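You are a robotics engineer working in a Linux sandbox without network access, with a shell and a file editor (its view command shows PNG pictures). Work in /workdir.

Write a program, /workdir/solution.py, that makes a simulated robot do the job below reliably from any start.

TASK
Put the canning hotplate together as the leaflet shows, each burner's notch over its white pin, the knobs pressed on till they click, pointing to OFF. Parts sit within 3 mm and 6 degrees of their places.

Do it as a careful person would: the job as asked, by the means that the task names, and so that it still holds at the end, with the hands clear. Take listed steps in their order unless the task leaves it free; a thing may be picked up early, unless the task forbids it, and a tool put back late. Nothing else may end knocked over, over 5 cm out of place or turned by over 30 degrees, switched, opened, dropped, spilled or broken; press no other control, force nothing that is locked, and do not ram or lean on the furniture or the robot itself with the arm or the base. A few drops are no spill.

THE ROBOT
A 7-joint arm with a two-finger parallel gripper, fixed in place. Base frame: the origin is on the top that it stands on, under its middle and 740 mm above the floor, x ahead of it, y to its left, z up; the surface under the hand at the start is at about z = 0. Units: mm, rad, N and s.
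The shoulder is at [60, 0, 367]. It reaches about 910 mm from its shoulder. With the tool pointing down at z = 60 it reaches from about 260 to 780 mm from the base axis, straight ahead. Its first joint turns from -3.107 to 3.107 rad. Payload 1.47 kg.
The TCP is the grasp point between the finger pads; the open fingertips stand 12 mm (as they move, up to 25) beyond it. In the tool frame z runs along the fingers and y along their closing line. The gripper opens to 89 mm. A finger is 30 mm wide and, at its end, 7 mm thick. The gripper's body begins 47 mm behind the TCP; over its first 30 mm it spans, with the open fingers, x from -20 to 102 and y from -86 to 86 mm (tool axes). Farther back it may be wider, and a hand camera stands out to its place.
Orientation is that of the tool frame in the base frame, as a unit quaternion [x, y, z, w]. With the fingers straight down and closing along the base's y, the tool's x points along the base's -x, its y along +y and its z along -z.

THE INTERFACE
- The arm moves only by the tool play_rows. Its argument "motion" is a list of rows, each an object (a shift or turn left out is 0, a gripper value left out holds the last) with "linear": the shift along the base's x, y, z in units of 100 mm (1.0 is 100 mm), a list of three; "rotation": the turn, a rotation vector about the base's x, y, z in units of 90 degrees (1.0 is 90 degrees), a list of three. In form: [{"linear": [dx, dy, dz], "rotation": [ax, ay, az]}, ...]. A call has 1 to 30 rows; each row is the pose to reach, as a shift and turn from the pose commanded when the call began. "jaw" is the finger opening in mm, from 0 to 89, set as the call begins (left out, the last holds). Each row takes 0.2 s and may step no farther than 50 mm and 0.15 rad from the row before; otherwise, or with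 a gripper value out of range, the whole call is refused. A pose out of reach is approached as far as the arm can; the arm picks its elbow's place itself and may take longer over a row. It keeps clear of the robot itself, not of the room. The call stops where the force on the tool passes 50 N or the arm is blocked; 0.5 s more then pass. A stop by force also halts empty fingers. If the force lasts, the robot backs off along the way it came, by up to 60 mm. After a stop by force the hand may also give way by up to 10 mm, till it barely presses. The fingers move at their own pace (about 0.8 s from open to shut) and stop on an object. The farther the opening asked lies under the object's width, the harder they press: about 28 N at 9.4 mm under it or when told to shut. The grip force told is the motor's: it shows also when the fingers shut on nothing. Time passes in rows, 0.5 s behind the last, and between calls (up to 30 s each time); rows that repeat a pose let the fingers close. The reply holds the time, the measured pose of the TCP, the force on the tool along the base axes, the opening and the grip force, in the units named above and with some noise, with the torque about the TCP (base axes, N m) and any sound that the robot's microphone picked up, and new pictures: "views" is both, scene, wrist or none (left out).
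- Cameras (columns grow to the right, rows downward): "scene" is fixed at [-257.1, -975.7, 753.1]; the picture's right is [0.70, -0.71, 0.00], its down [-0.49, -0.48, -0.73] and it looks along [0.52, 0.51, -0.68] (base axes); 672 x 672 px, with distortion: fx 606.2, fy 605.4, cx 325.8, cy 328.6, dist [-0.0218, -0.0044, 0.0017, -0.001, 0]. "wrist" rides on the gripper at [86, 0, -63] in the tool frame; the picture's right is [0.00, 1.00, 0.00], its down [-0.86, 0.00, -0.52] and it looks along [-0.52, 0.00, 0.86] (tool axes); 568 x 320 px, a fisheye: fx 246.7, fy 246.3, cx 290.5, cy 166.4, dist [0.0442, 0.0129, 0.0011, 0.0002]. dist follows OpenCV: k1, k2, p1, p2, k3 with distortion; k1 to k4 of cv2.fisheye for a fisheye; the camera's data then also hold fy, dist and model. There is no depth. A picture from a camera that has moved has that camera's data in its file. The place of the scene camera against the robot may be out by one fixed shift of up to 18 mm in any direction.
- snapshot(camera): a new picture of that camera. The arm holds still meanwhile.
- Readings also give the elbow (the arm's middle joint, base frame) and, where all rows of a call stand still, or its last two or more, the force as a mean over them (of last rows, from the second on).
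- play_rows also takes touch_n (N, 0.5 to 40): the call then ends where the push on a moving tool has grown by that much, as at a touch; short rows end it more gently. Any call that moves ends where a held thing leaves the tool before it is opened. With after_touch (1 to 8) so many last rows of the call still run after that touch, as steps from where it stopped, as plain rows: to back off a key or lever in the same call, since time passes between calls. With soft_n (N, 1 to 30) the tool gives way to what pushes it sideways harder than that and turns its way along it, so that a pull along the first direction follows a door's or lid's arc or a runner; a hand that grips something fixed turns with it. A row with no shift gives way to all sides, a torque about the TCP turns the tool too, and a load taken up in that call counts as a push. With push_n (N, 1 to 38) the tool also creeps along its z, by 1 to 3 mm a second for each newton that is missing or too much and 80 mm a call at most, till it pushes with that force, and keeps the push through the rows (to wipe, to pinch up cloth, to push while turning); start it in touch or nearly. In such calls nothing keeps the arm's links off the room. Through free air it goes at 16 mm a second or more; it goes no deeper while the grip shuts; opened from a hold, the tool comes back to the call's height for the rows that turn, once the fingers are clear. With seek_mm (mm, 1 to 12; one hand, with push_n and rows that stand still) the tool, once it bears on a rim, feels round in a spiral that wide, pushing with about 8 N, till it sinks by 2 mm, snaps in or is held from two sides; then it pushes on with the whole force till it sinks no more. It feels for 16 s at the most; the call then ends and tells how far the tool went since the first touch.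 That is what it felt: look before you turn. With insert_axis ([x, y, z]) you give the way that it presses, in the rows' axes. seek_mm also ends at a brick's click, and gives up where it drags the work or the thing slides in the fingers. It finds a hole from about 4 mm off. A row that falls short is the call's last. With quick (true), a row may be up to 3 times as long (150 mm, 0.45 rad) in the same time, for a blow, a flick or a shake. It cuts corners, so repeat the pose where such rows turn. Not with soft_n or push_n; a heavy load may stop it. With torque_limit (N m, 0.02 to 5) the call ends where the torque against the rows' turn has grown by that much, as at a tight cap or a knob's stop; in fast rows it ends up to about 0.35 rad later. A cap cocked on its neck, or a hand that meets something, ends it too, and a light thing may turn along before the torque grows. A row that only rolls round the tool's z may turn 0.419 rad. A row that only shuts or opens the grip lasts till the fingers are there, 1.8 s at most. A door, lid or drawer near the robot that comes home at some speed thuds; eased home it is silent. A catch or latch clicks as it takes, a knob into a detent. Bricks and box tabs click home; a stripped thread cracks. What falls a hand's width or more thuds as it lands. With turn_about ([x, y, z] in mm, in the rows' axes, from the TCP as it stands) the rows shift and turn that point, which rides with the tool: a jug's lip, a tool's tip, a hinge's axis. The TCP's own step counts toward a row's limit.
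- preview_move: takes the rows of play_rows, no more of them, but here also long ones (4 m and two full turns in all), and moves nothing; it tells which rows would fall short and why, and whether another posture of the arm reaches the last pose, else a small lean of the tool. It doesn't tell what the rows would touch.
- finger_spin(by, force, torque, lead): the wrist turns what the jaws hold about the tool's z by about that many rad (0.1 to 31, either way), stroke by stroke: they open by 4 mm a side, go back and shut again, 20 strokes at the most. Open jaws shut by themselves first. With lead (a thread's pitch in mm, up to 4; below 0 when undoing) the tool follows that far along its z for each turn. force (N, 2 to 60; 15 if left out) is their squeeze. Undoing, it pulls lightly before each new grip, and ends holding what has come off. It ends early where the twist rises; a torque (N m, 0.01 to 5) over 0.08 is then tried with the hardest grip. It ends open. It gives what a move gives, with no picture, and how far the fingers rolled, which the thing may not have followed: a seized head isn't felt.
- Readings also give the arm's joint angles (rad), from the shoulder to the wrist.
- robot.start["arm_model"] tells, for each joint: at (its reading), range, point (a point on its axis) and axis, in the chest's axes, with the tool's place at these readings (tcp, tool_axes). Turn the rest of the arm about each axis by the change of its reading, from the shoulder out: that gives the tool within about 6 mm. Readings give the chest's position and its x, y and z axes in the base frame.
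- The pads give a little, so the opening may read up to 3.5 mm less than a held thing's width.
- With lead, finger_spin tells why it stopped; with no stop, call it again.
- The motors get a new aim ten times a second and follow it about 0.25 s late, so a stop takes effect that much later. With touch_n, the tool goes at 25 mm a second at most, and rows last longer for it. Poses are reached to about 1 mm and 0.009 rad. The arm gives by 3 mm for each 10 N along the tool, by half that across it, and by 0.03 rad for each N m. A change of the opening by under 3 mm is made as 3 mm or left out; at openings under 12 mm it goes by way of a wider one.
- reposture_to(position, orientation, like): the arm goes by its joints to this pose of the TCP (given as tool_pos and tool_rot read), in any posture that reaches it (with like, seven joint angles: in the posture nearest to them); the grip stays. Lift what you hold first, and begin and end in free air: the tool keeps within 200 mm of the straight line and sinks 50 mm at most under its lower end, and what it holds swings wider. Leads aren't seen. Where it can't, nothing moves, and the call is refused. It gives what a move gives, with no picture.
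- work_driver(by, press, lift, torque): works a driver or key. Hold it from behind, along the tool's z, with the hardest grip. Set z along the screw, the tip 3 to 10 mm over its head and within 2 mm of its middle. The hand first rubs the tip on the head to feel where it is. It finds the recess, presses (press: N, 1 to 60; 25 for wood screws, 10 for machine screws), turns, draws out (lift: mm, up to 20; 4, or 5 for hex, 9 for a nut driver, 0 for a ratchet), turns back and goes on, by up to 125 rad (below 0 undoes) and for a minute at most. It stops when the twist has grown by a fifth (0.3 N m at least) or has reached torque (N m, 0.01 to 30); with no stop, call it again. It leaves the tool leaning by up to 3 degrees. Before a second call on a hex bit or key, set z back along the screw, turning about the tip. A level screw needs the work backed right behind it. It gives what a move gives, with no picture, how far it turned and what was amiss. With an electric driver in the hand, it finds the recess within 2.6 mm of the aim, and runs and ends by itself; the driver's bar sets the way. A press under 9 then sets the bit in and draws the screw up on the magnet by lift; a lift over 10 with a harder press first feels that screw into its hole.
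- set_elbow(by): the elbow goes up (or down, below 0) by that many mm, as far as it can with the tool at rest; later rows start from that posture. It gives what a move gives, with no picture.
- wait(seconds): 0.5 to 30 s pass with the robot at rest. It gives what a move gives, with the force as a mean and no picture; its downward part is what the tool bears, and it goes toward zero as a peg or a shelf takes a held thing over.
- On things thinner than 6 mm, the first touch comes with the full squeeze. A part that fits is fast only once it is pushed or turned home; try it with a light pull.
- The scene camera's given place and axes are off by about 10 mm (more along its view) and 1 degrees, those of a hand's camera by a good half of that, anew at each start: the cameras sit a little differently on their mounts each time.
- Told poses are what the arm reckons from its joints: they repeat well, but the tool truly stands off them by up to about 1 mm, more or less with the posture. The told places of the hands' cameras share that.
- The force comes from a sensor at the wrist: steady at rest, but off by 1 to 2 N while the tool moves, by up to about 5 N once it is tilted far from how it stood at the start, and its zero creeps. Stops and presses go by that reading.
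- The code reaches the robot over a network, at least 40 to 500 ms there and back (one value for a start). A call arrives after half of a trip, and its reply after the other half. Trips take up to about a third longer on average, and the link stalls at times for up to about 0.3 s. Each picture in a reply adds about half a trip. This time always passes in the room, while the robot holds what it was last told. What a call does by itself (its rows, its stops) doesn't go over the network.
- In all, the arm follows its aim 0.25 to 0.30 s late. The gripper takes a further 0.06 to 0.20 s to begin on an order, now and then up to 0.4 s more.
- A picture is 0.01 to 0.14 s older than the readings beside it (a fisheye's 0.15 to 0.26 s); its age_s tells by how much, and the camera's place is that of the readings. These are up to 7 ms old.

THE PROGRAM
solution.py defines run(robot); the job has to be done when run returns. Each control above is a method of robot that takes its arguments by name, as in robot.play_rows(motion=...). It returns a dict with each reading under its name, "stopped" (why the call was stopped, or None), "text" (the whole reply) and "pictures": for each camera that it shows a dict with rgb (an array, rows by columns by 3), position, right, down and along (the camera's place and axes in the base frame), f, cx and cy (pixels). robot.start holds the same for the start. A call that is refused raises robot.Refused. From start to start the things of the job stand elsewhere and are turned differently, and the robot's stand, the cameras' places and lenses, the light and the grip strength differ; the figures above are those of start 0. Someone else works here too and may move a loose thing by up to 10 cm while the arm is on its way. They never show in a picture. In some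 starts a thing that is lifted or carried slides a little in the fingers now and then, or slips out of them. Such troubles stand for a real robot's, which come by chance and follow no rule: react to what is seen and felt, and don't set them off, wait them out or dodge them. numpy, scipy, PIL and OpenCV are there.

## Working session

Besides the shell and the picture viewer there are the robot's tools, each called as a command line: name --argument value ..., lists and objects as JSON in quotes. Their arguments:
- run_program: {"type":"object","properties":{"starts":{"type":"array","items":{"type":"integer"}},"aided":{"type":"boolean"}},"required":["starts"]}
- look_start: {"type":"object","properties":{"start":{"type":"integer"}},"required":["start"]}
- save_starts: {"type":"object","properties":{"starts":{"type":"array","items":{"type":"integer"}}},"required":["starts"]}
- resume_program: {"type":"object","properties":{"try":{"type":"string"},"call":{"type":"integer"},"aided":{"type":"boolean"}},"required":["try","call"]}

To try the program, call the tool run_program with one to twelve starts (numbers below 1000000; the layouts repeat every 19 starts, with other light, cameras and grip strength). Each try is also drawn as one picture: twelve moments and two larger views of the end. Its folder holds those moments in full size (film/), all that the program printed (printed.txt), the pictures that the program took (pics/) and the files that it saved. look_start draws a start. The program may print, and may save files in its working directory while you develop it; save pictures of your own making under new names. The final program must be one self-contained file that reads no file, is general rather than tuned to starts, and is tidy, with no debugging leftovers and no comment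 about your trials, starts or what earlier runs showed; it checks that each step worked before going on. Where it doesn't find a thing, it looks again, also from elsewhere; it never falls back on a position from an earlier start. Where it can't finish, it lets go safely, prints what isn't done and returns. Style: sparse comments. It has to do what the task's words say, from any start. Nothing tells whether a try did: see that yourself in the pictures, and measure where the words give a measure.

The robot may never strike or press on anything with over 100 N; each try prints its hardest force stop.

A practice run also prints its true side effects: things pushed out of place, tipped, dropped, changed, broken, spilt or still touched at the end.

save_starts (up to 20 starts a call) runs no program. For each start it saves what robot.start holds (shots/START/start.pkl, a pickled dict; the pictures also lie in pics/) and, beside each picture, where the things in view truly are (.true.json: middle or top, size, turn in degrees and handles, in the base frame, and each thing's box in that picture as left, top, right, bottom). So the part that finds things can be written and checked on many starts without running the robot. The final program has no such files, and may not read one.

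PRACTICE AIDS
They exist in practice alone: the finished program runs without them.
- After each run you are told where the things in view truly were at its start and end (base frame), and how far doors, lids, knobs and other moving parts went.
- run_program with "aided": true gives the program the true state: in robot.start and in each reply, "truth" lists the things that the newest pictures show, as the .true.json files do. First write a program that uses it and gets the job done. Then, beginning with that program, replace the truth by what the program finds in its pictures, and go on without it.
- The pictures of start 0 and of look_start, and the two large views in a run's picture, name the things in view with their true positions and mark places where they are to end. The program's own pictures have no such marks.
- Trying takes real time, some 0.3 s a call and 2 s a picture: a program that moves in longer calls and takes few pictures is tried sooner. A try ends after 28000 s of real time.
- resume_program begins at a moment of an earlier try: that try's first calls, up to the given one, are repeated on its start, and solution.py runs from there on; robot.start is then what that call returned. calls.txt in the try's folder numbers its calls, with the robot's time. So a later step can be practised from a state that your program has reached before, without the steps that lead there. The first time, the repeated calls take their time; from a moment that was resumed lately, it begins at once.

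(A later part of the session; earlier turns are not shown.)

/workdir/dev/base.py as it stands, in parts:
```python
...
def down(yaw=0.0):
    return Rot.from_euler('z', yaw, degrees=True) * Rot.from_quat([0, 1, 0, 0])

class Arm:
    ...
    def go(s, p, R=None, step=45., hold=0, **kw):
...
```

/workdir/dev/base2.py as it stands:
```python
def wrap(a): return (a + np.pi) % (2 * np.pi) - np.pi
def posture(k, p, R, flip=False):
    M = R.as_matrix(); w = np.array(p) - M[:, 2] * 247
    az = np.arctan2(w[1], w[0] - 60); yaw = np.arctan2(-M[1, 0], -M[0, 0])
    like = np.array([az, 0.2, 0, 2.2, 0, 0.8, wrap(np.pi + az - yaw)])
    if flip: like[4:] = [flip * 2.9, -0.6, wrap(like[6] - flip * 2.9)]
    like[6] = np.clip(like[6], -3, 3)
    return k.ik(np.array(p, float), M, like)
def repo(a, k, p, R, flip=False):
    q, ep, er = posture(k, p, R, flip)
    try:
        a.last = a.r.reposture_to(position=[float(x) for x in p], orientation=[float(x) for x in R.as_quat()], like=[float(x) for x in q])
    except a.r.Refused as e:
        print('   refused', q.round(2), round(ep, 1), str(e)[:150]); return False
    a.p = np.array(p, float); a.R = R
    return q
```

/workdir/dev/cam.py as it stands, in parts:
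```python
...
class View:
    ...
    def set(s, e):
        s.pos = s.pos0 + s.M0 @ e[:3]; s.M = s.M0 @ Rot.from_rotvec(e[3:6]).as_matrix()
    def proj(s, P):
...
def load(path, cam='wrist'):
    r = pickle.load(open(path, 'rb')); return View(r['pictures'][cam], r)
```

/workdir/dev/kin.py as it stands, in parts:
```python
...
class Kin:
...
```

```bash
cd /workdir; cat > dev/base3.py <<'E'
BASE = np.array([60., 0])
def polar(p, R):
    d = p[:2] - BASE; az = np.arctan2(d[1], d[0]); z = R.apply([0, 0, 1])
    ax = np.cross([0, 0, -1], z); n = np.linalg.norm(ax); lean = ax / max(n, 1e-9) * np.arctan2(n, -z[2])
    x = Rot.from_rotvec(-lean).apply(R.apply([1, 0, 0])); lean = Rot.from_euler('z', -az).apply(lean)
    return np.array([az, np.hypot(*d), p[2], lean[0], lean[1], wrap(np.arctan2(x[1], x[0]) - az)])
def unpolar(c):
    Z = Rot.from_euler('z', c[0])
    return np.r_[BASE, 0] + Z.apply([c[1], 0, c[2]]), Z * Rot.from_rotvec([c[3], c[4], 0]) * down(np.degrees(c[5]) + 180)
def play(a, poses, **kw):
    while poses:
        now, poses = poses[:30], poses[30:]
        rows = [dict(linear=list((p - a.p) / 100), rotation=list((R * a.R.inv()).as_rotvec() / (np.pi / 2))) for p, R in now]
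        a.last = a.r.play_rows(motion=rows, **(kw if not poses else {}))
        a.p, a.R = now[-1]
        e = np.linalg.norm(np.array(a.last['tool_pos']) - a.p)
        if a.last['stopped'] or e > 6:
            print('  !! play', np.round(a.p), 'stopped', a.last['stopped'], 'err', round(e, 1), a.last['joint angles'])
            a.p = np.array(a.last['tool_pos'], float); a.R = Rot.from_quat(a.last['tool_rot']); break
    return a.last
def swing(p0, R0, p1, R1, step=40):
    c0, c1 = polar(p0, R0), polar(p1, R1); n = 1
    while True:
        P = [unpolar(c0 + (c1 - c0) * k / n) for k in range(n + 1)]
        if n * 0.3 > abs(c1[5] - c0[5]) and all(np.linalg.norm(b[0] - a[0]) < step and (b[1] * a[1].inv()).magnitude() < 0.14 for a, b in zip(P, P[1:])): return P[1:]
        n += 1
def travel(a, p, R, up=170, hold=2, **kw):
    p = np.array(p, float); h = max(up, a.p[2], p[2]); p0 = np.r_[a.p[:2], h]; p1 = np.r_[p[:2], h]
    P = swing(a.p, a.R, p0, a.R) + swing(p0, a.R, p1, R) + swing(p1, R, p, R)
    return play(a, P + [P[-1]] * hold, **kw)
def shot(a, name):
    r = a.r.play_rows(motion=[{}], views='wrist'); a.last = r; pickle.dump(r, open(f'{name}.pkl', 'wb')); return r
def lookat(a, name, target, dist, yaw, tilt, off=0.0, up=170):
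    R = Rot.from_euler('z', yaw, degrees=True) * Rot.from_euler('y', -tilt, degrees=True) * down()
    cam = np.array([86, 0, -63.]); al = Rot.from_euler('y', off, degrees=True).apply([-0.52, 0, 0.86])
    p = np.array(target) - R.apply(cam + al * dist)
    r0 = travel(a, p, R, up)
    r = shot(a, name)
    print(name, np.round(p), np.round(a.last['joint angles'],2), (r0['tool_pos'] - p).round(1), (r['tool_pos'] - p).round(1), np.degrees((Rot.from_quat(r['tool_rot']) * R.inv()).as_rotvec()).round(2))
E
cat > dev/e4.py <<'E'
def run(robot):
    a = Arm(robot); k = Kin(robot.start)
    repo(a, k, [290,-330,320], down(30))
    for i,(yaw,tilt) in enumerate([(0,-25),(45,0),(90,-25),(180,-10),(270,-20)]):
        lookat(a, f'cal{i}', (290,-330,55), 260, yaw, tilt, 5)
    lookat(a, 'stem_a', (178,-416,70), 105, 180, 0, 10)
    lookat(a, 'stem_b', (178,-416,70), 100, 90, 0, 25)
    lookat(a, 'stem_c', (178,-416,70), 105, 90, 25, 10)
    lookat(a, 'stem_d', (178,-416,70), 105, 0, 25, 10)
    lookat(a, 'stem_e', (178,-244,70), 100, 0, 0, 25)
    lookat(a, 'seatR_a', (290,-416,65), 110, 90, 0, 25)
    lookat(a, 'seatR_b', (290,-416,65), 120, 90, 35, 10)
    lookat(a, 'seatL_b', (290,-244,65), 120, 90, 35, 10)
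    lookat(a, 'head_a', (257,-577,20), 115, 0, 0, 22)
    lookat(a, 'head_b', (257,-577,20), 150, -10, 35, 12)
    lookat(a, 'head_c', (257,-577,20), 150, -10, 45, 8)
    lookat(a, 'cap_a', (346,-568,20), 150, 0, 30, 12)
    lookat(a, 'cap_b', (346,-568,20), 130, 0, 0, 15)
    lookat(a, 'sup_a', (347,-766,30), 200, -20, 35, 5)
    lookat(a, 'sup_b', (347,-766,30), 200, -40, 10, 0)
    lookat(a, 'ring_a', (167,-744,20), 170, -40, 5, 5)
    lookat(a, 'ring_b', (167,-744,20), 170, -50, 40, 5)
    lookat(a, 'ring_c', (167,-744,20), 150, 90, 0, 20)
    lookat(a, 'knob_a', (32,-581,13), 110, 0, 0, 25)
    lookat(a, 'knob_b', (32,-581,13), 110, -9, 45, 8)
    lookat(a, 'knob_c', (32,-581,13), 110, 81, 30, 10)
    lookat(a, 'knob_d', (32,-581,13), 110, 171, 40, 10)
    a.go(a.p+[0,0,150])
E
cat dev/base.py dev/kin.py dev/base2.py dev/base3.py dev/e4.py > solution.py
```

```text
(no output)
```

run_program --starts '[17]' --aided true

```text
start 17: the program ran to its end; ended at 145 s after 56 calls; force stops 0; side effects: none; picture: runs/005_start17/film.png
truly, at the start (base frame, mm): canning hotplate middle [270.0, -330.0, 40.0], turned -90.0 degrees; drip ring middle [187.0, 55.0, 16.0], turned -90.0 degrees; large burner head middle [257.0, -577.0, 19.0], turned 168.0 degrees; large burner cap middle [367.0, -36.0, 16.0], turned -29.0 degrees; pan support middle [430.0, 95.0, 28.0], turned 0.0 degrees; drip ring middle [167.0, -744.0, 16.0], turned 92.0 degrees; small burner head middle [267.0, -69.0, 19.0], turned 58.0 degrees; small burner cap middle [346.0, -568.0, 16.0], turned 171.0 degrees; pan support middle [347.0, -766.0, 28.0], turned -11.0 degrees; canning hotplate knob middle [180.0, -80.0, 21.0], turned -50.0 degrees; canning hotplate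 knob middle [32.0, -581.0, 13.0], turned -9.0 degrees; canning hotplate leaflet middle [530.0, -330.0, 133.0], turned -90.0 degrees
truly, at the end (base frame, mm): canning hotplate middle [270.0, -330.0, 40.0], turned -90.0 degrees; drip ring middle [187.0, 55.0, 16.0], turned -90.0 degrees; large burner head middle [257.0, -577.0, 19.0], turned 168.0 degrees; large burner cap middle [367.0, -36.0, 16.0], turned -29.0 degrees; pan support middle [430.0, 95.0, 28.0], turned 0.0 degrees; drip ring middle [167.0, -744.0, 16.0], turned 92.0 degrees; small burner head middle [267.0, -69.0, 19.0], turned 58.0 degrees; small burner cap middle [346.0, -568.0, 16.0], turned 171.0 degrees; pan support middle [347.0, -766.0, 28.0], turned -11.0 degrees; canning hotplate knob middle [180.0, -80.0, 21.0], turned -50.0 degrees; canning hotplate knob middle [32.0, -581.0, 13.0], turned -9.0 degrees; second burner board middle [275.0, -665.0, 4.0], turned -90.0 degrees
 -0.2 -0.2] [ 0.1 -0.2 -0. ] [-0.11  0.04 -0.02]
stem_e [ 253. -244.  107.] [-0.25  0.04 -0.63  2.81  0.08  0.3   2.18] [ 0.6  0.1 -0. ] [ 0.6 -0.1  0.1] [0.23 0.   0.11]
seatR_a [ 290. -342.  112.] [-0.25  0.33 -0.68  2.44  0.46  0.48  0.26] [-0.8 -0.  -0.2] [-0.8 -0.  -0.1] [0.08 0.08 0.16]
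seatR_b [ 290. -410.  130.] [-0.71  0.82 -0.59  1.59  0.58  1.51  0.05] [-0.3  0.3 -0.2] [-0.3  0.3 -0.1] [-0.1  -0.02  0.08]
seatL_b [ 290. -238.  130.] [-0.36  0.39 -0.65  2.28  0.58  1.18  0.14] [ 0.   0.1 -0.4] [ 0.  -0.  -0.2] [-0.1  -0.02  0.08]
head_a [ 325. -577.   71.] [-0.59  1.11 -0.79  1.4   0.86  0.99  1.56] [-0.2  0.3 -0.7] [-0.3  0.2 -0.4] [0.23 0.11 0.11]
head_b [ 242. -574.  106.] [-0.9   0.82 -0.63  1.77  1.4   1.01  0.96] [-0.   0.2  0. ] [-0.1  0.2  0.1] [0.1  0.05 0.16]
head_c [ 223. -571.   92.] [-1.03  0.86 -0.58  1.78  1.54  1.13  0.77] [-0.3 -0.1  0.1] [-0.3 -0.   0.3] [-0.02  0.16  0.18]
cap_a [ 338. -568.  107.] [-0.78  0.89 -0.61  1.62  1.28  0.99  1.1 ] [ 0.3  0.  -0. ] [ 0.1 -0.1  0.2] [-0.11 -0.13 -0.03]
cap_b [ 396. -568.   82.] [-0.57  1.14 -0.76  1.25  0.8   1.05  1.73] [-0.2  0.5  0.2] [-0.3  0.4  0.4] [0.34 0.11 0.  ]
sup_a [ 282. -742.  125.] [-1.19  1.28 -0.52  0.82  1.23  1.05  1.57] [-0.   0.   0.2] [-0.1  0.1  0.2] [ 0.18 -0.02 -0.11]
  !! play [ 319. -742.  134.] stopped None err 39.0 [-1.22, 1.403, -0.641, 0.386, 0.969, 1.246, 2.155]
sup_b [ 319. -742.  134.] [-1.22  1.4  -0.64  0.39  0.97  1.25  2.15] [-16.7   2.5  35.2] [-16.6   2.5  35.4] [ -4.5  -10.32   9.24]
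  !! play [ 169. -746.  111.] stopped None err 105.7 [-1.269, 1.368, -0.538, 0.412, 0.782, 1.265, 2.204]
ring_a [ 169. -746.  111.] [-1.27  1.38 -0.53  0.4   0.78  1.27  2.21] [87.7  3.4 59. ] [87.8  3.5 58.8] [ -5.41 -10.08   5.86]
ring_b [ 135. -706.   96.] [-1.28  0.95 -0.32  1.5   1.54  0.58  1.31] [ 0.1  0.2 -0.7] [-0.   0.2 -0.6] [-0.15 -0.44  0.07]
ring_c [ 167. -687.  105.] [-1.22  1.14 -0.39  0.97  0.4   1.1  -0.  ] [0.2 0.1 0.1] [ 0.1  0.3 -0.1] [ 0.49 -0.   -0.32]
knob_a [ 106. -581.   60.] [-0.95  0.93 -0.64  1.69  0.75  0.79  1.2 ] [-0.4  0.2 -0.5] [-0.5  0.2 -0.4] [ 0.11 -0.34 -0.11]
knob_b [  35. -581.   70.] [-1.54  0.96 -0.43  1.57  1.25  1.27  0.68] [ 0.5  0.5 -0.5] [ 0.5  0.5 -0.5] [ 0.38 -0.34  0.23]
knob_c [  35. -561.   71.] [-1.43  1.2  -0.41  0.96  0.39  1.58 -0.08] [ 0.1  0.1 -0.3] [-0.1 -0.  -0.1] [ 0.37  0.12 -0.03]
knob_d [  23. -580.   73.] [-1.06  0.99 -0.47  1.52 -0.33  0.98 -1.  ] [ 0.2  0.2 -0. ] [ 0.1  0.4 -0.1] [-0.01  0.25 -0.14]
```

```bash
cd /workdir; head -10 runs/005_start17/printed.txt | cut -c1-200; cat > dev/crop.py <<'E'
import sys; sys.path.insert(0,'/workdir/dev')
from cam import *
def crop(v, P, half, size=450, gamma=1.0):
    """perspective re-rendering aimed at P, half-width in mm"""
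    P=np.array(P,float); d=P-v.pos; d/=np.linalg.norm(d); r=np.cross(d,[0,0,1.]) if abs(d[2])<.97 else -v.M[:,0]; r=r-d*(r@d); r/=np.linalg.norm(r); u=np.cross(d,r)
    g=np.linspace(-half,half,size); X,Y=np.meshgrid(g,g)
    uv=v.proj(P+X[...,None]*r+Y[...,None]*u).astype(np.float32)
    o=cv2.remap(v.rgb,uv[...,0],uv[...,1],cv2.INTER_CUBIC)[:,:,::-1]
    o=(255*(o/255.)**gamma).astype(np.uint8)
    def to(Q):
        q=np.asarray(Q,float)-v.pos; q=q*(np.linalg.norm(P-v.pos)/(q@d))[...,None]
        return (np.stack([q@r,q@u],-1)/half+1)*(size-1)/2
    return np.ascontiguousarray(o),to
def grid(ims,cols,out):
    ims=list(ims)
    while len(ims)%cols: ims.append(np.zeros_like(ims[0]))
    cv2.imwrite(out,np.vstack([np.hstack(ims[i:i+cols]) for i in range(0,len(ims),cols)]))
E17=np.r_[1.53,3.4,-.52,np.radians([.59,-.37,-.07])]
E
python3 - <<'E'
import sys; sys.path.insert(0,'/workdir/dev')
from crop import *
L=[('stem_'+c,(178,-416,66),18) for c in 'abcd']+[('stem_e',(178,-244,66),18),('seatR_a',(290,-416,68),40),('seatR_b',(290,-416,68),40),('seatL_b',(290,-244,68),40)]
L+=[('head_'+c,(257,-577,20),36) for c in 'abc']+[('cap_a',(346,-568,18),32)]+[('knob_'+c,(32,-581,13),25) for c in 'abcd']
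ims=[]
for n,P,h in L:
    v=load(f'/workdir/runs/005_start17/{n}.pkl'); v.set(E17); o,_=crop(v,P,h,420); cv2.putText(o,n,(5,20),0,.7,(0,0,255),2); ims.append(o)
grid(ims,4,'/workdir/dev/a.png')
ims=[]
for n,P,h in [('sup_a',(347,-766,30),110),('sup_b',(347,-766,30),110),('ring_b',(167,-744,16),70),('ring_c',(167,-744,16),70),('knob_c',(167,-744,16),70),('head_c',(346,-568,18),32)]:
    v=load(f'/workdir/runs/005_start17/{n}.pkl'); v.set(E17); o,_=crop(v,P,h,600,.7); cv2.putText(o,n,(5,20),0,.7,(0,0,255),2); ims.append(o)
grid(ims,3,'/workdir/dev/b.png')
E
```

```text
cal0 [ 336. -330.  223.] [-0.89  0.25  0.17  2.03 -0.35  1.22  2.6 ] [-0.4 -0.1 -0.1] [-0.3 -0.1  0.1] [-0.09  0.18  0.14]
cal1 [ 269. -351.  227.] [-1.09 -0.05  0.06  2.42 -0.    0.78  1.33] [-0.2 -0.1  0.1] [-0.2 -0.1  0.1] [-0.09  0.21 -0.08]
cal2 [ 290. -284.  223.] [-1.07 -0.35  0.26  2.82 -0.56  0.39  1.26] [-0.4 -0.  -0.5] [-0.3 -0.  -0.3] [ 0.09  0.06 -0.1 ]
cal3 [ 289. -330.  229.] [-0.53 -0.15 -0.49  2.52  0.13  0.66 -1.11] [ 0.1 -0.1 -0.3] [ 0.   0.  -0.3] [ 0.13  0.13 -0.22]
cal4 [ 290. -361.  226.] [-0.61  0.25 -0.51  2.04  0.29  1.22 -2.83] [-0.7 -0.2  0.2] [-0.7 -0.2  0.3] [-0.21  0.09 -0.07]
stem_a [ 130. -416.  105.] [-0.77  0.36 -0.59  2.41  0.44  0.47 -1.73] [-0.8  0.  -0.1] [-0.7  0.1 -0. ] [-0.   -0.   -0.11]
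stem_b [ 178. -341.  107.] [-0.52  0.19 -0.66  2.64  0.34  0.37  0.08] [0.1 0.5 0.2] [0.1 0.5 0.2] [ 0.08 -0.24  0.16]
stem_c [ 178. -388.  122.] [-0.68  0.56 -0.69  2.05  0.48  1.15 -0.11] [-0.2  0.2 -0. ] [-0.2  0.2 -0.1] [0.16 0.   0.  ]
stem_d [ 206. -416.  122.] [-0.59  0.42 -0.78  2.34  1.18  0.78  0.84] [ 0.1 -0.2 -0.2] [ 0.1 -0.2 -0. ] [-0.11  0.04 -0.02]
stem_e [ 253. -244.  107.] [-0.25  0.04 -0.63  2.81  0.08  0.3   2.18] [ 0.6  0.1 -0. ] [ 0.6 -0.1  0.1] [0.23 0.   0.11]
```

View /workdir/dev/a.png

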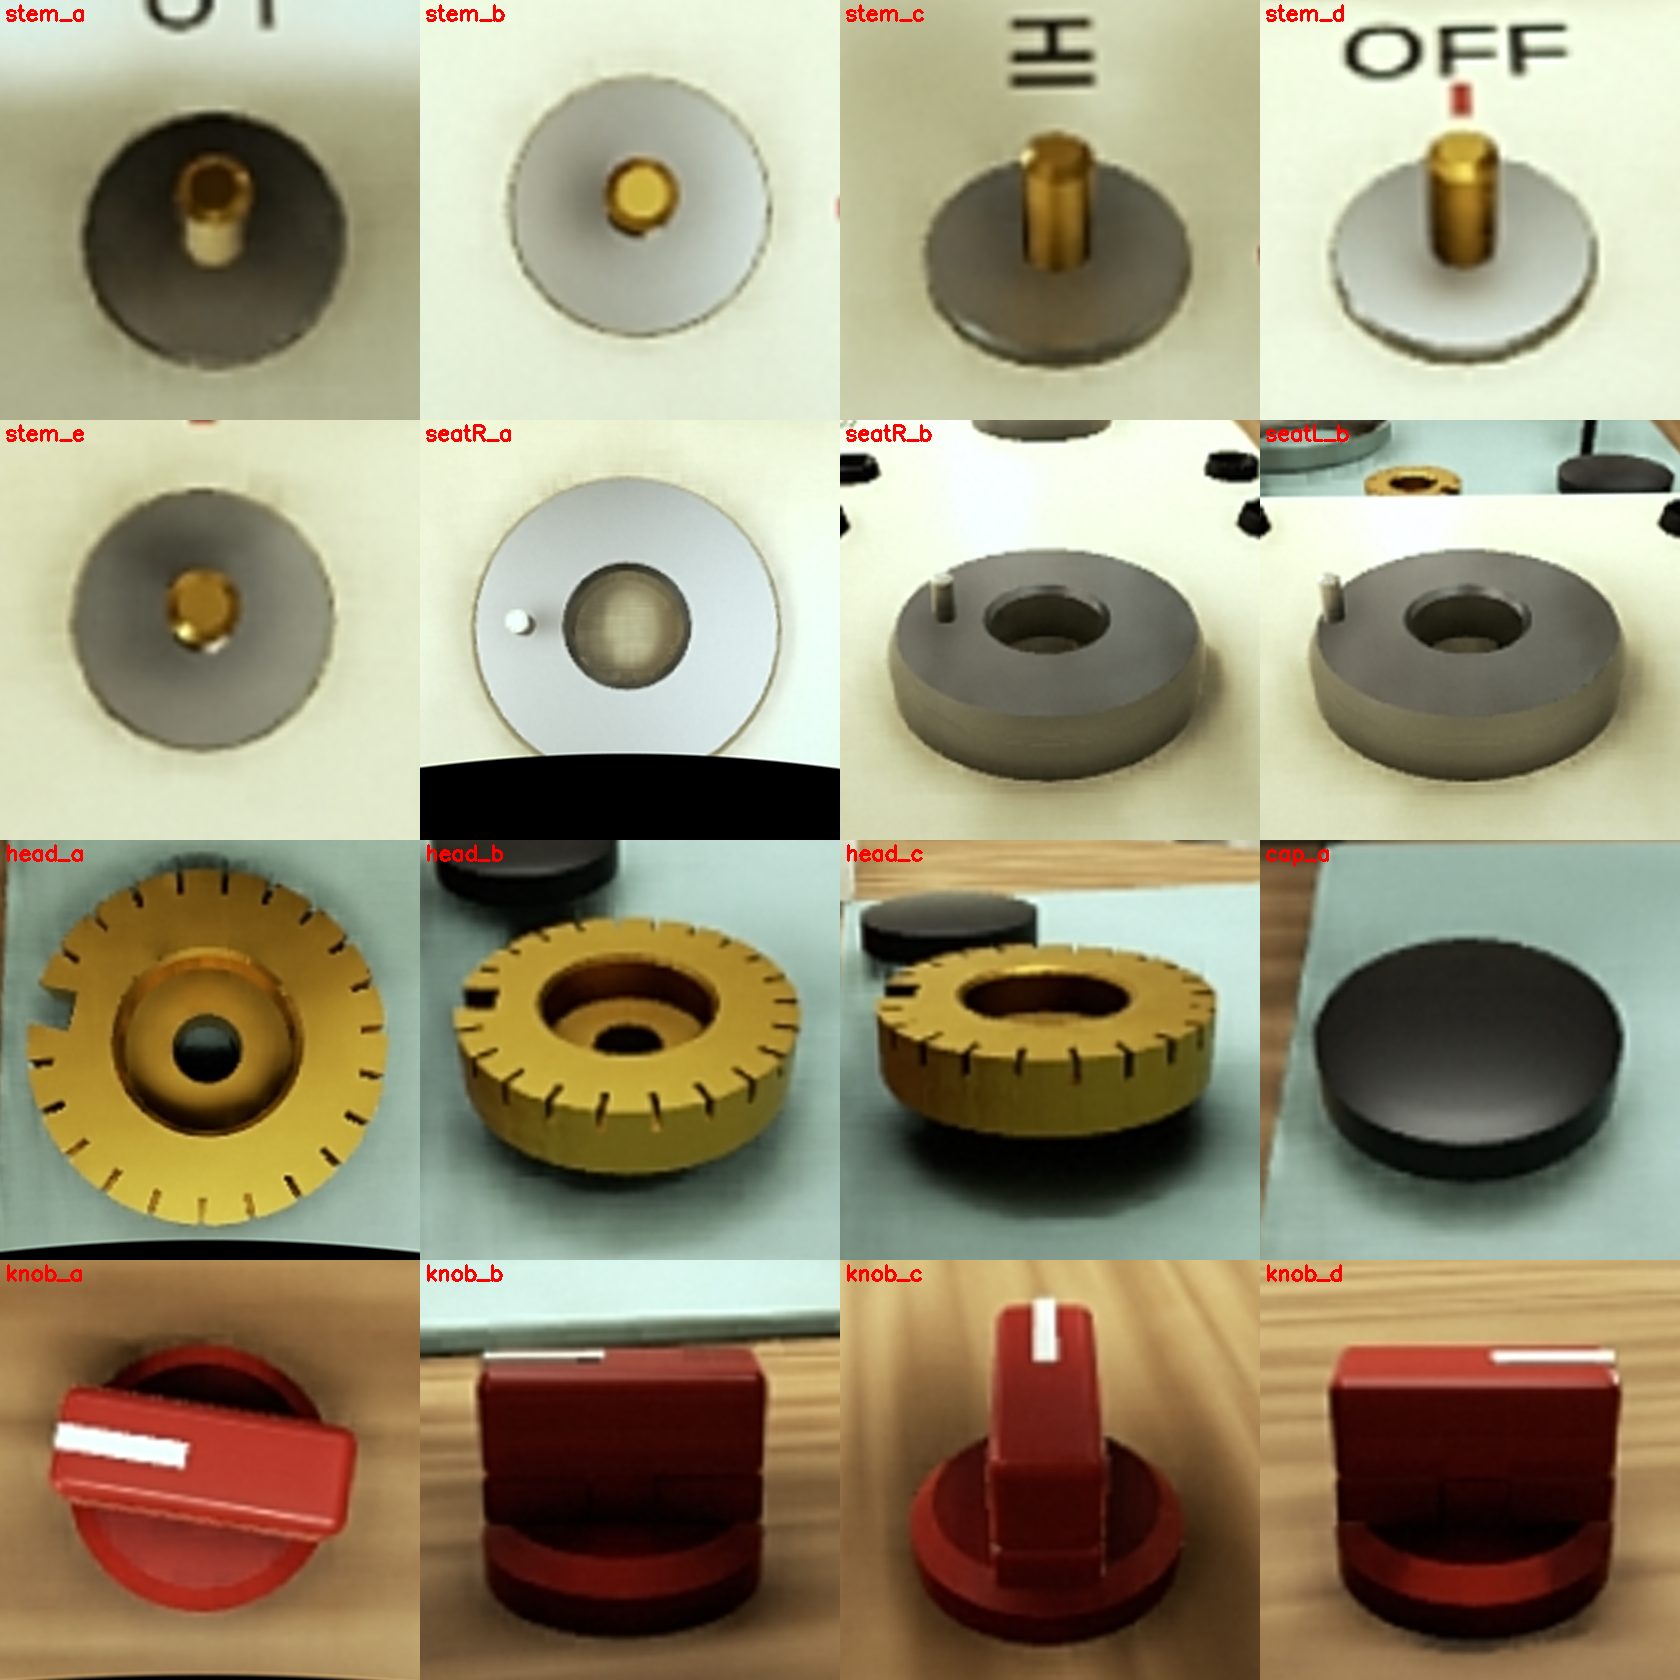

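View /workdir/dev/b.png

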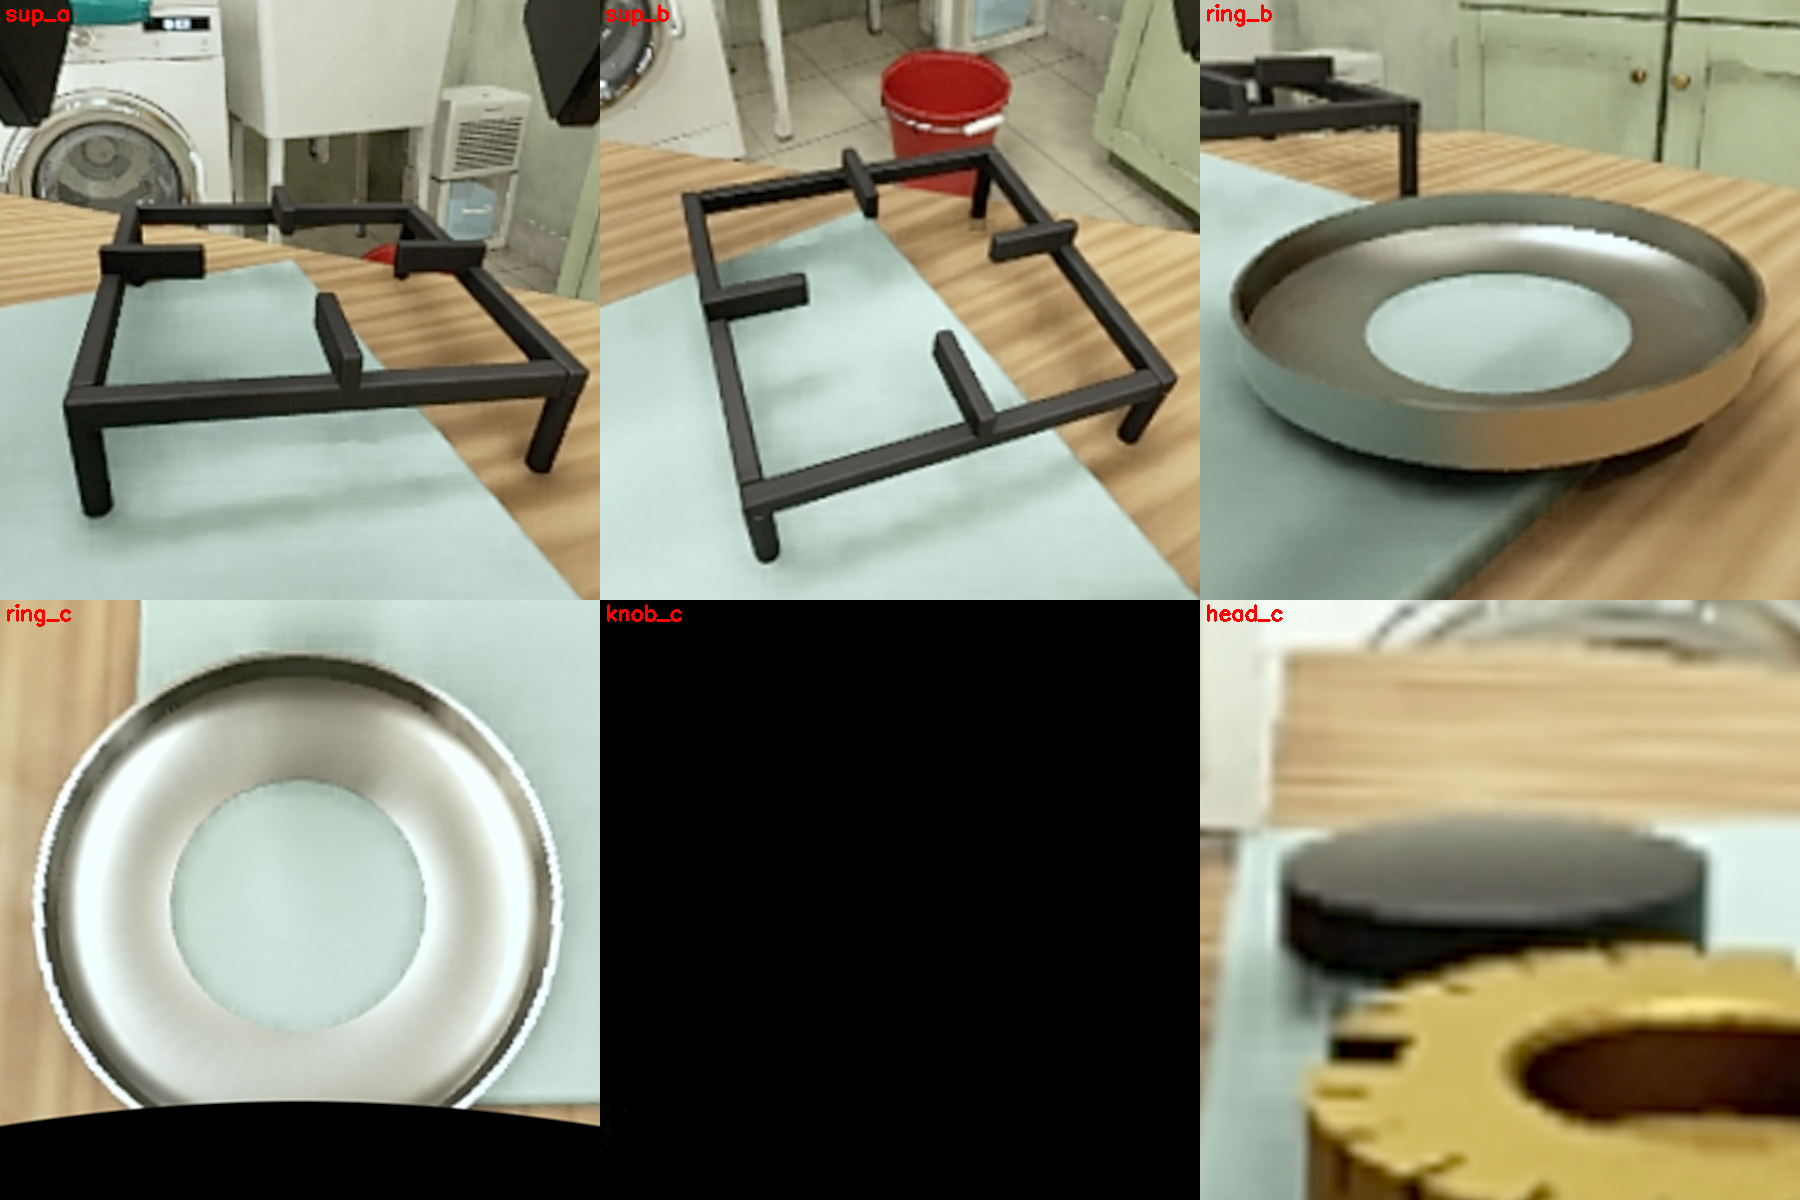

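```bash
cd /workdir; cat > dev/prof.py <<'E'
import sys; sys.path.insert(0,'/workdir/dev')
from crop import *
from scipy.ndimage import map_coordinates, maximum_filter
from scipy.optimize import minimize
def grads(v):
    a=np.sqrt(v.rgb.astype(np.float32)+4); a=cv2.GaussianBlur(a,(0,0),.6)
    v.gx=cv2.Sobel(a,-1,1,0,ksize=1); v.gy=cv2.Sobel(a,-1,0,1,ksize=1)
def score(v,c,r,z):
    t=np.linspace(0,2*np.pi,120,endpoint=False); P=np.c_[c[0]+r*np.cos(t),c[1]+r*np.sin(t),np.full(120,z)]
    uv=v.proj(P); T=np.roll(uv,-1,0)-np.roll(uv,1,0); n=T[:,::-1]*[1,-1]/np.linalg.norm(T,axis=1)[:,None]
    m=uv.astype(np.float32)[None]
    g=cv2.remap(v.gx,m,None,cv2.INTER_CUBIC)[0]*n[:,:1]+cv2.remap(v.gy,m,None,cv2.INTER_CUBIC)[0]*n[:,1:]
    return np.sqrt(np.linalg.norm(g,axis=1)).mean()
def V(*ns):
    out=[]
    for n in ns:
        v=load(f'/workdir/runs/005_start17/{n}.pkl'); v.set(E17); grads(v); out.append(v)
    return out
def run(name,vs,c,r0,z0,rs,zs):
    cs=[]
    r=minimize(lambda x:-sum(score(v,x[:2],x[2],x[3]) for v in vs),np.r_[c,r0,z0],method='Nelder-Mead',options=dict(initial_simplex=np.r_[c,r0,z0]+np.vstack([np.zeros(4),np.eye(4)*.7])))
    print(name,r.x.round(2),round(r.fun/len(vs),2)); c=r.x[:2]
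    R=np.arange(*rs,.2); Z=np.arange(*zs,.25)
    M=np.array([[sum(score(v,c,r,z) for v in vs) for r in R] for z in Z])/len(vs)
    pk=np.argwhere((M==maximum_filter(M,7))); pk=sorted(pk,key=lambda p:-M[tuple(p)])[:8]
    print('   ',[(round(float(R[j]),1),round(float(Z[i]),2),round(float(M[i,j]),2)) for i,j in pk])
if __name__=='__main__':
  run('seatR',V('seatR_a','seatR_b','stem_b','stem_d','cal0','cal2'),(289.5,-416),29,69,(8,34),(53,74))
  run('seatL',V('seatL_b','stem_e','cal1','cal0','cal2','cal3'),(289.5,-244),29,69,(8,34),(53,74))
  run('stemR',V('stem_a','stem_b','stem_c','stem_d'),(178,-416),12,58,(1,14),(53,76))
  run('head',V('head_a','head_b','head_c','cap_a'),(257,-577),28,30,(3,30),(6,33))
  run('cap',V('head_a','head_b','cap_b','cap_a'),(346,-568),23,23,(15,26),(6,28))
  run('ring',V('ring_a','ring_b','ring_c'),(167,-744),57,24,(28,60),(6,28))
  run('knob',V('knob_a','knob_b','knob_c','knob_d'),(32,-581),17,0,(10,19),(-2,10))
  run('grom',V('seatR_a','seatR_b','stem_b','stem_c','seatL_b'),(225,-351.5),9,60,(3,11),(53,66))
E
python3 dev/prof.py
```

```text
seatR [ 289.54 -415.45   27.96   70.82] -1.85
    [(11.8, 70.75, 2.45), (28.0, 70.75, 1.84), (30.4, 59.5, 1.35), (30.4, 66.0, 1.29), (10.0, 62.0, 1.27), (10.2, 59.5, 1.19), (8.2, 64.25, 1.11), (12.4, 57.0, 1.08)]
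seatL [ 289.85 -243.82   27.89   70.94] -1.8
    [(11.8, 71.0, 2.14), (11.6, 68.75, 1.82), (27.8, 71.0, 1.8), (30.6, 65.0, 1.64), (30.8, 61.75, 1.59), (9.6, 60.0, 1.4), (8.6, 67.5, 1.29), (8.2, 65.25, 1.29)]
stemR [ 178.74 -415.43   12.17   59.52] -2.15
    [(3.0, 71.75, 2.18), (12.2, 59.5, 2.15), (2.0, 73.0, 2.03), (2.8, 60.75, 1.95), (3.0, 66.0, 1.73), (3.0, 67.5, 1.71), (2.0, 75.75, 1.59), (6.4, 75.5, 0.99)]
head [ 256.85 -576.58   27.95   30.46] -1.84
    [(28.0, 30.5, 1.84), (14.8, 30.5, 1.74), (14.0, 29.75, 1.7), (5.6, 22.0, 1.63), (5.4, 28.25, 1.31), (5.4, 16.0, 1.22), (14.0, 21.75, 1.18), (4.2, 32.75, 1.15)]
cap [ 346.44 -567.56   23.09   21.77] -2.9
    [(23.0, 21.75, 2.88), (23.6, 15.0, 1.57), (23.2, 7.75, 1.13), (18.0, 6.0, 1.07), (25.8, 25.75, 0.97), (15.0, 9.5, 0.81), (15.0, 8.25, 0.8), (15.2, 17.25, 0.67)]
ring [ 167.75 -743.64   57.19   24.52] -1.79
    [(57.2, 24.5, 1.79), (55.2, 26.0, 1.49), (58.0, 13.0, 1.47), (30.4, 9.5, 1.46), (55.6, 15.0, 1.45), (56.8, 11.5, 1.33), (49.8, 27.25, 1.31), (57.4, 8.25, 1.26)]
knob [  31.85 -580.3    17.48    1.37] -1.62
    [(17.4, 1.25, 1.61), (17.0, 5.5, 1.52), (14.0, 8.75, 1.21), (16.6, 9.75, 1.1), (10.0, 6.0, 0.98), (14.6, 3.75, 0.98), (10.4, 0.75, 0.91), (12.8, 0.0, 0.81)]
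grom [ 225.14 -351.09    9.3    59.23] -2.4
    [(8.4, 63.5, 2.43), (9.4, 59.25, 2.39), (4.4, 60.5, 2.07), (7.4, 57.0, 2.01), (3.0, 62.75, 1.32), (3.0, 55.0, 1.29), (3.0, 65.75, 1.26)]
```

```bash
cd /workdir; cat > dev/e5.py <<'E'
def st(a, tag):
    r = a.last
    print(f"  {tag}: t={r['t']} p={r['tool_pos']} F={r['ft_force']} T={r['wrist_torque']} w={r['width']} g={r['grasp_force']} stop={r['stopped']}", [l for l in r['text'].split('\n') if l.split(':')[0] not in ('t','tool_pos','tool_rot','ft_force','wrist_torque','width','grasp_force','joint angles','elbow','chest position','chest axes',"joints allow a turn about the tool's z of")])
def raw(a, rows, **kw):
    a.last = a.r.play_rows(motion=rows, **kw); return a.last
def run(robot):
    a = Arm(robot); k = Kin(robot.start)
    R = down(90)
    repo(a, k, [60,-450,300], R)
    for w in (89, 70, 58, 46, 34, 24, 12, 0):
        travel(a, [60,-450,34], R, up=34, jaw=w, hold=5)
        shot(a, f'w{w}')
        raw(a, [dict(linear=[0,0,-0.01*i]) for i in range(1,28)], touch_n=3); st(a, f'touch {w}')
        if w in (89, 0):
            raw(a, [{}]*3); st(a, 'hold')
            raw(a, [dict(linear=[0,0,-0.02])]*3); st(a, 'down2')
            raw(a, [dict(linear=[0,0,0.1])]*3); st(a, 'up10')
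        a.p = np.array(a.last['tool_pos'], float)
    travel(a, [60,-450,200], R)
E
cat dev/base.py dev/kin.py dev/base2.py dev/base3.py dev/e5.py > solution.py
```

```text
(no output)
```

run_program --starts '[17]' --aided true

```text
start 17: the program ran to its end; ended at 81 s after 32 calls; force stops 0; side effects: none; picture: runs/006_start17/film.png
truly, at the start (base frame, mm): canning hotplate middle [270.0, -330.0, 40.0], turned -90.0 degrees; drip ring middle [187.0, 55.0, 16.0], turned -90.0 degrees; large burner head middle [257.0, -577.0, 19.0], turned 168.0 degrees; large burner cap middle [367.0, -36.0, 16.0], turned -29.0 degrees; pan support middle [430.0, 95.0, 28.0], turned 0.0 degrees; drip ring middle [167.0, -744.0, 16.0], turned 92.0 degrees; small burner head middle [267.0, -69.0, 19.0], turned 58.0 degrees; small burner cap middle [346.0, -568.0, 16.0], turned 171.0 degrees; pan support middle [347.0, -766.0, 28.0], turned -11.0 degrees; canning hotplate knob middle [180.0, -80.0, 21.0], turned -50.0 degrees; canning hotplate knob middle [32.0, -581.0, 13.0], turned -9.0 degrees; canning hotplate leaflet middle [530.0, -330.0, 133.0], turned -90.0 degrees
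truly, at the end (base frame, mm): canning hotplate middle [270.0, -330.0, 40.0], turned -90.0 degrees; drip ring middle [187.0, 55.0, 16.0], turned -90.0 degrees; large burner head middle [257.0, -577.0, 19.0], turned 168.0 degrees; large burner cap middle [367.0, -36.0, 16.0], turned -29.0 degrees; pan support middle [430.0, 95.0, 28.0], turned 0.0 degrees; drip ring middle [167.0, -744.0, 16.0], turned 92.0 degrees; small burner head middle [267.0, -69.0, 19.0], turned 58.0 degrees; small burner cap middle [346.0, -568.0, 16.0], turned 171.0 degrees; pan support middle [347.0, -766.0, 28.0], turned -11.0 degrees; canning hotplate knob middle [180.0, -80.0, 21.0], turned -50.0 degrees; canning hotplate knob middle [32.0, -581.0, 13.0], turned -9.0 degrees; second burner board middle [275.0, -665.0, 4.0], turned -90.0 degrees
anded pose now lies on the row's line, as far along as the tool got"]
  touch 46: t=43.6 p=[60.0, -449.6, 23.5] F=[0.0, -0.4, 0.5] T=[0.05, -0.01, 0.01] w=45.9 g=0.0 stop=stopped in row 13: the force on the tool changed by as much as was asked; the commanded pose now lies on the row's line, as far along as the tool got ["stopped in row 13: the force on the tool changed by as much as was asked; the commanded pose now lies on the row's line, as far along as the tool got"]
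  touch 34: t=50.8 p=[60.3, -450.2, 24.4] F=[-0.1, -0.3, 0.3] T=[0.04, -0.03, 0.0] w=34.0 g=0.0 stop=stopped in row 11: the force on the tool changed by as much as was asked; the commanded pose now lies on the row's line, as far along as the tool got ["stopped in row 11: the force on the tool changed by as much as was asked; the commanded pose now lies on the row's line, as far along as the tool got"]
  touch 24: t=58.2 p=[59.7, -450.6, 25.1] F=[-0.1, -0.2, -0.1] T=[0.03, -0.02, 0.01] w=24.1 g=0.0 stop=stopped in row 11: the force on the tool changed by as much as was asked; the commanded pose now lies on the row's line, as far along as the tool got ["stopped in row 11: the force on the tool changed by as much as was asked; the commanded pose now lies on the row's line, as far along as the tool got"]
  touch 12: t=65.4 p=[60.4, -449.6, 25.0] F=[0.2, -0.1, 0.9] T=[0.04, -0.01, 0.01] w=11.9 g=0.0 stop=stopped in row 11: the force on the tool changed by as much as was asked; the commanded pose now lies on the row's line, as far along as the tool got ["stopped in row 11: the force on the tool changed by as much as was asked; the commanded pose now lies on the row's line, as far along as the tool got"]
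  touch 0: t=72.8 p=[60.2, -449.6, 24.5] F=[0.0, -0.1, 0.2] T=[0.01, 0.01, 0.01] w=0.0 g=22.1 stop=stopped in row 12: the force on the tool changed by as much as was asked; the commanded pose now lies on the row's line, as far along as the tool got ["stopped in row 12: the force on the tool changed by as much as was asked; the commanded pose now lies on the row's line, as far along as the tool got"]
  hold: t=74.4 p=[60.3, -449.5, 24.5] F=[0.0, -0.1, 0.3] T=[0.02, 0.0, 0.01] w=0.0 g=22.1 stop=None ['mean force: [0.04, -0.16, 0.19]']
  down2: t=76.0 p=[60.3, -449.6, 24.4] F=[0.2, 2.0, 5.0] T=[0.11, 0.02, 0.0] w=0.0 g=22.7 stop=None ['mean force: [0.13, 1.96, 4.99]']
  up10: t=77.6 p=[59.7, -450.0, 32.1] F=[0.1, 0.1, 0.0] T=[-0.01, 0.0, 0.0] w=0.0 g=22.1 stop=None ['mean force: [0.04, 0.12, 0.12]']
```

```bash
cd /workdir; cat runs/006_start17/printed.txt | cut -c1-330
```

```text
  touch 89: t=14.6 p=[60.1, -450.5, 12.2] F=[0.2, -0.2, 0.5] T=[0.05, -0.01, 0.0] w=88.8 g=0.0 stop=stopped in row 25: the force on the tool changed by as much as was asked; the commanded pose now lies on the row's line, as far along as the tool got ["stopped in row 25: the force on the tool changed by as much as was asked; the 
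  hold: t=16.2 p=[60.0, -450.4, 12.2] F=[0.0, -0.2, 0.5] T=[0.02, -0.03, -0.01] w=88.8 g=0.0 stop=None ['mean force: [0.12, -0.3, 0.46]']
  down2: t=17.8 p=[60.0, -450.5, 12.1] F=[0.0, 1.5, 5.0] T=[0.12, -0.06, 0.02] w=88.8 g=0.2 stop=None ['mean force: [-0.03, 1.45, 5.0]']
  up10: t=19.4 p=[59.9, -449.9, 20.3] F=[-0.1, -0.3, -0.1] T=[0.05, -0.01, 0.0] w=88.8 g=0.2 stop=None ['mean force: [-0.1, -0.1, 0.09]']
  touch 70: t=28.0 p=[60.3, -451.0, 18.6] F=[0.0, -0.2, 0.3] T=[0.03, -0.05, 0.0] w=70.0 g=0.2 stop=stopped in row 17: the force on the tool changed by as much as was asked; the commanded pose now lies on the row's line, as far along as the tool got ["stopped in row 17: the force on the tool changed by as much as was asked; the 
  touch 58: t=36.1 p=[59.6, -449.3, 21.5] F=[0.1, -0.3, 0.2] T=[0.02, 0.0, 0.01] w=58.1 g=0.1 stop=stopped in row 15: the force on the tool changed by as much as was asked; the commanded pose now lies on the row's line, as far along as the tool got ["stopped in row 15: the force on the tool changed by as much as was asked; the c
  touch 46: t=43.6 p=[60.0, -449.6, 23.5] F=[0.0, -0.4, 0.5] T=[0.05, -0.01, 0.01] w=45.9 g=0.0 stop=stopped in row 13: the force on the tool changed by as much as was asked; the commanded pose now lies on the row's line, as far along as the tool got ["stopped in row 13: the force on the tool changed by as much as was asked; the
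  touch 34: t=50.8 p=[60.3, -450.2, 24.4] F=[-0.1, -0.3, 0.3] T=[0.04, -0.03, 0.0] w=34.0 g=0.0 stop=stopped in row 11: the force on the tool changed by as much as was asked; the commanded pose now lies on the row's line, as far along as the tool got ["stopped in row 11: the force on the tool changed by as much as was asked; the
  touch 24: t=58.2 p=[59.7, -450.6, 25.1] F=[-0.1, -0.2, -0.1] T=[0.03, -0.02, 0.01] w=24.1 g=0.0 stop=stopped in row 11: the force on the tool changed by as much as was asked; the commanded pose now lies on the row's line, as far along as the tool got ["stopped in row 11: the force on the tool changed by as much as was asked; t
  touch 12: t=65.4 p=[60.4, -449.6, 25.0] F=[0.2, -0.1, 0.9] T=[0.04, -0.01, 0.01] w=11.9 g=0.0 stop=stopped in row 11: the force on the tool changed by as much as was asked; the commanded pose now lies on the row's line, as far along as the tool got ["stopped in row 11: the force on the tool changed by as much as was asked; the
  touch 0: t=72.8 p=[60.2, -449.6, 24.5] F=[0.0, -0.1, 0.2] T=[0.01, 0.01, 0.01] w=0.0 g=22.1 stop=stopped in row 12: the force on the tool changed by as much as was asked; the commanded pose now lies on the row's line, as far along as the tool got ["stopped in row 12: the force on the tool changed by as much as was asked; the c
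  hold: t=74.4 p=[60.3, -449.5, 24.5] F=[0.0, -0.1, 0.3] T=[0.02, 0.0, 0.01] w=0.0 g=22.1 stop=None ['mean force: [0.04, -0.16, 0.19]']
  down2: t=76.0 p=[60.3, -449.6, 24.4] F=[0.2, 2.0, 5.0] T=[0.11, 0.02, 0.0] w=0.0 g=22.7 stop=None ['mean force: [0.13, 1.96, 4.99]']
  up10: t=77.6 p=[59.7, -450.0, 32.1] F=[0.1, 0.1, 0.0] T=[-0.01, 0.0, 0.0] w=0.0 g=22.1 stop=None ['mean force: [0.04, 0.12, 0.12]']
```

```bash
cd /workdir; cat > dev/base4.py <<'E'
STD = ('t','tool_pos','tool_rot','ft_force','wrist_torque','width','grasp_force','joint angles','elbow','chest position','chest axes',"joints allow a turn about the tool's z of")
def st(a, tag):
    r = a.last
    print(f"  {tag}: t={r['t']} p={r['tool_pos']} F={r['ft_force']} T={r['wrist_torque']} w={r['width']} g={r['grasp_force']}", [l[:170] if not l.startswith('stopped in row') else l[:40] for l in r['text'].split('\n') if l.split(':')[0] not in STD])
def raw(a, rows, **kw):
    a.last = a.r.play_rows(motion=rows, **kw); return a.last
def tip(w): return 25 - (55 - np.sqrt(55**2 - ((w - 18) / 2)**2))
def truth(a, name):
    c = [t for t in a.last.get('truth', []) if name in t['name']]
    if c:
        t = min(c, key=lambda t: np.linalg.norm(np.array(t['centre']) - a.p)); print('   truth', t['name'], t['centre'], t['yaw'], t['tilt'], t['foot_top_z'])
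def trim(a, p, R):
    for _ in range(2):
        dp = p - np.array(a.last['tool_pos']); dr = (R * Rot.from_quat(a.last['tool_rot']).inv()).as_rotvec()
        raw(a, [dict(linear=list(dp / 100), rotation=list(dr / (np.pi / 2)))] * 2)
    a.p, a.R = np.array(p, float), R
def sync(a):
    a.p = np.array(a.last['tool_pos'], float)
def pick(a, name, p, R, w, ztip):
    z = R.apply([0, 0, 1]); p = np.r_[p, ztip] - z * tip(w)
    travel(a, p + [0, 0, 30], R, jaw=w + 16); trim(a, p + [0, 0, 30], R)
    play(a, swing(a.p, R, p, R, 8) + [(p, R)]); st(a, 'at ' + name)
    raw(a, [{}], jaw=0); st(a, 'shut')
    play(a, swing(a.p, R, p + [0, 0, 25], R, 8)); play(a, swing(a.p, R, p + [0, 0, 100], R, 20) + [(p + [0, 0, 100], R)] * 3); st(a, 'lifted')
    shot(a, 'hand_' + name.replace(' ', '') + str(int(a.last['t']))); truth(a, name)
    return p
def put(a, name, p, R, w, drop=14, **kw):
    p = np.array(p, float); h = p + [0, 0, drop]
    travel(a, h, R, up=175); trim(a, h, R); st(a, 'over ' + str(p.round(1)))
    shot(a, 'over_' + name.replace(' ', '') + str(int(a.last['t']))); truth(a, name)
    raw(a, [dict(linear=[0, 0, -0.01 * i]) for i in range(1, drop + 5)], touch_n=3); st(a, 'touch'); sync(a)
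    if kw:
        raw(a, [{}] * 10, **kw); st(a, 'seek'); sync(a)
    raw(a, [{}], jaw=w + 12); st(a, 'open')
    play(a, swing(a.p, R, a.p + [0, 0, 60], R, 15))
    shot(a, 'put_' + name.replace(' ', '') + str(int(a.last['t']))); truth(a, name)
def u(deg): return np.array([np.cos(np.radians(deg)), np.sin(np.radians(deg))])
E
cat > dev/e6.py <<'E'
def run(robot):
    a = Arm(robot); k = Kin(robot.start)
    SL, SR = np.array([289.8, -243.9]), np.array([289.6, -415.6])
    repo(a, k, [290,-330,320], down(30))
    # rings
    p = pick(a, 'ring', np.array([167.5,-743.7]) + 56 * u(98), down(8), 4, 16)
    put(a, 'ring', np.r_[SR + 56 * u(120), p[2] + 50], down(30), 4, drop=16)
    p = pick(a, 'ring', np.array([187,55]) + 56 * u(10), down(100), 4, 16) if 0 else None
    R = down(100); p = np.r_[np.array([187,55]) + 56 * u(10), 16 + tip(4)]
    travel(a, p + [60,0,100], R, jaw=20); repo(a, k, p + [60,0,100], R); travel(a, p + [0,0,30], R, up=0); trim(a, p + [0,0,30], R)
    play(a, swing(a.p, R, p, R, 8) + [(p, R)]); st(a, 'at ring'); raw(a, [{}], jaw=0); st(a, 'shut')
    play(a, swing(a.p, R, p + [0,0,15], R, 8) + swing(p + [0,0,15], R, p + [30,0,25], R, 8) + swing(p + [30,0,25], R, p + [40,0,120], R, 20)); st(a, 'lifted'); shot(a, 'hand_ring2'); truth(a, 'ring')
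    put(a, 'ring', np.r_[SL + 56 * u(-60), p[2] + 50], down(30), 4, drop=16)
    # heads: notch = yaw - 90; camera side = tool yaw + 180
    p = pick(a, 'large burner head', [256.9,-576.7], down(168 + 90 - 40), 56, 19.5)
    put(a, 'large burner head', np.r_[SL, p[2] + 52], down(-40 + 360), 56) if 0 else None
    put(a, 'large burner head', np.r_[SL, p[2] + 52], down(-40), 56)
    travel(a, [300,-200,220], down(90)); repo(a, k, [300,-200,220], down(90))
    p = pick(a, 'small burner head', [267,-69], down(58 + 90), 44, 19.5)
    put(a, 'small burner head', np.r_[SR, p[2] + 52], down(0), 44)
    p = pick(a, 'large burner cap', [367,-36], down(90), 58, 15.5)
    put(a, 'large burner cap', np.r_[SL, p[2] + 66], down(30), 58)
    p = pick(a, 'small burner cap', [346.3,-567.7], down(30), 46, 15.5)
    put(a, 'small burner cap', np.r_[SR, p[2] + 66], down(30), 46)
    # knobs: stripe = yaw + 90
    p = pick(a, 'knob', [32,-580.5], down(-9 + 90), 12, 10)
    put(a, 'knob', np.r_[178.7, -415.6, p[2] + 60], down(0), 12, drop=18, push_n=30, seek_mm=3)
    lookat(a, 'end', (270,-330,60), 230, 0, -10)
E
cat dev/base.py dev/kin.py dev/base2.py dev/base3.py dev/base4.py dev/e6.py > solution.py
```

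```text
(no output)
```

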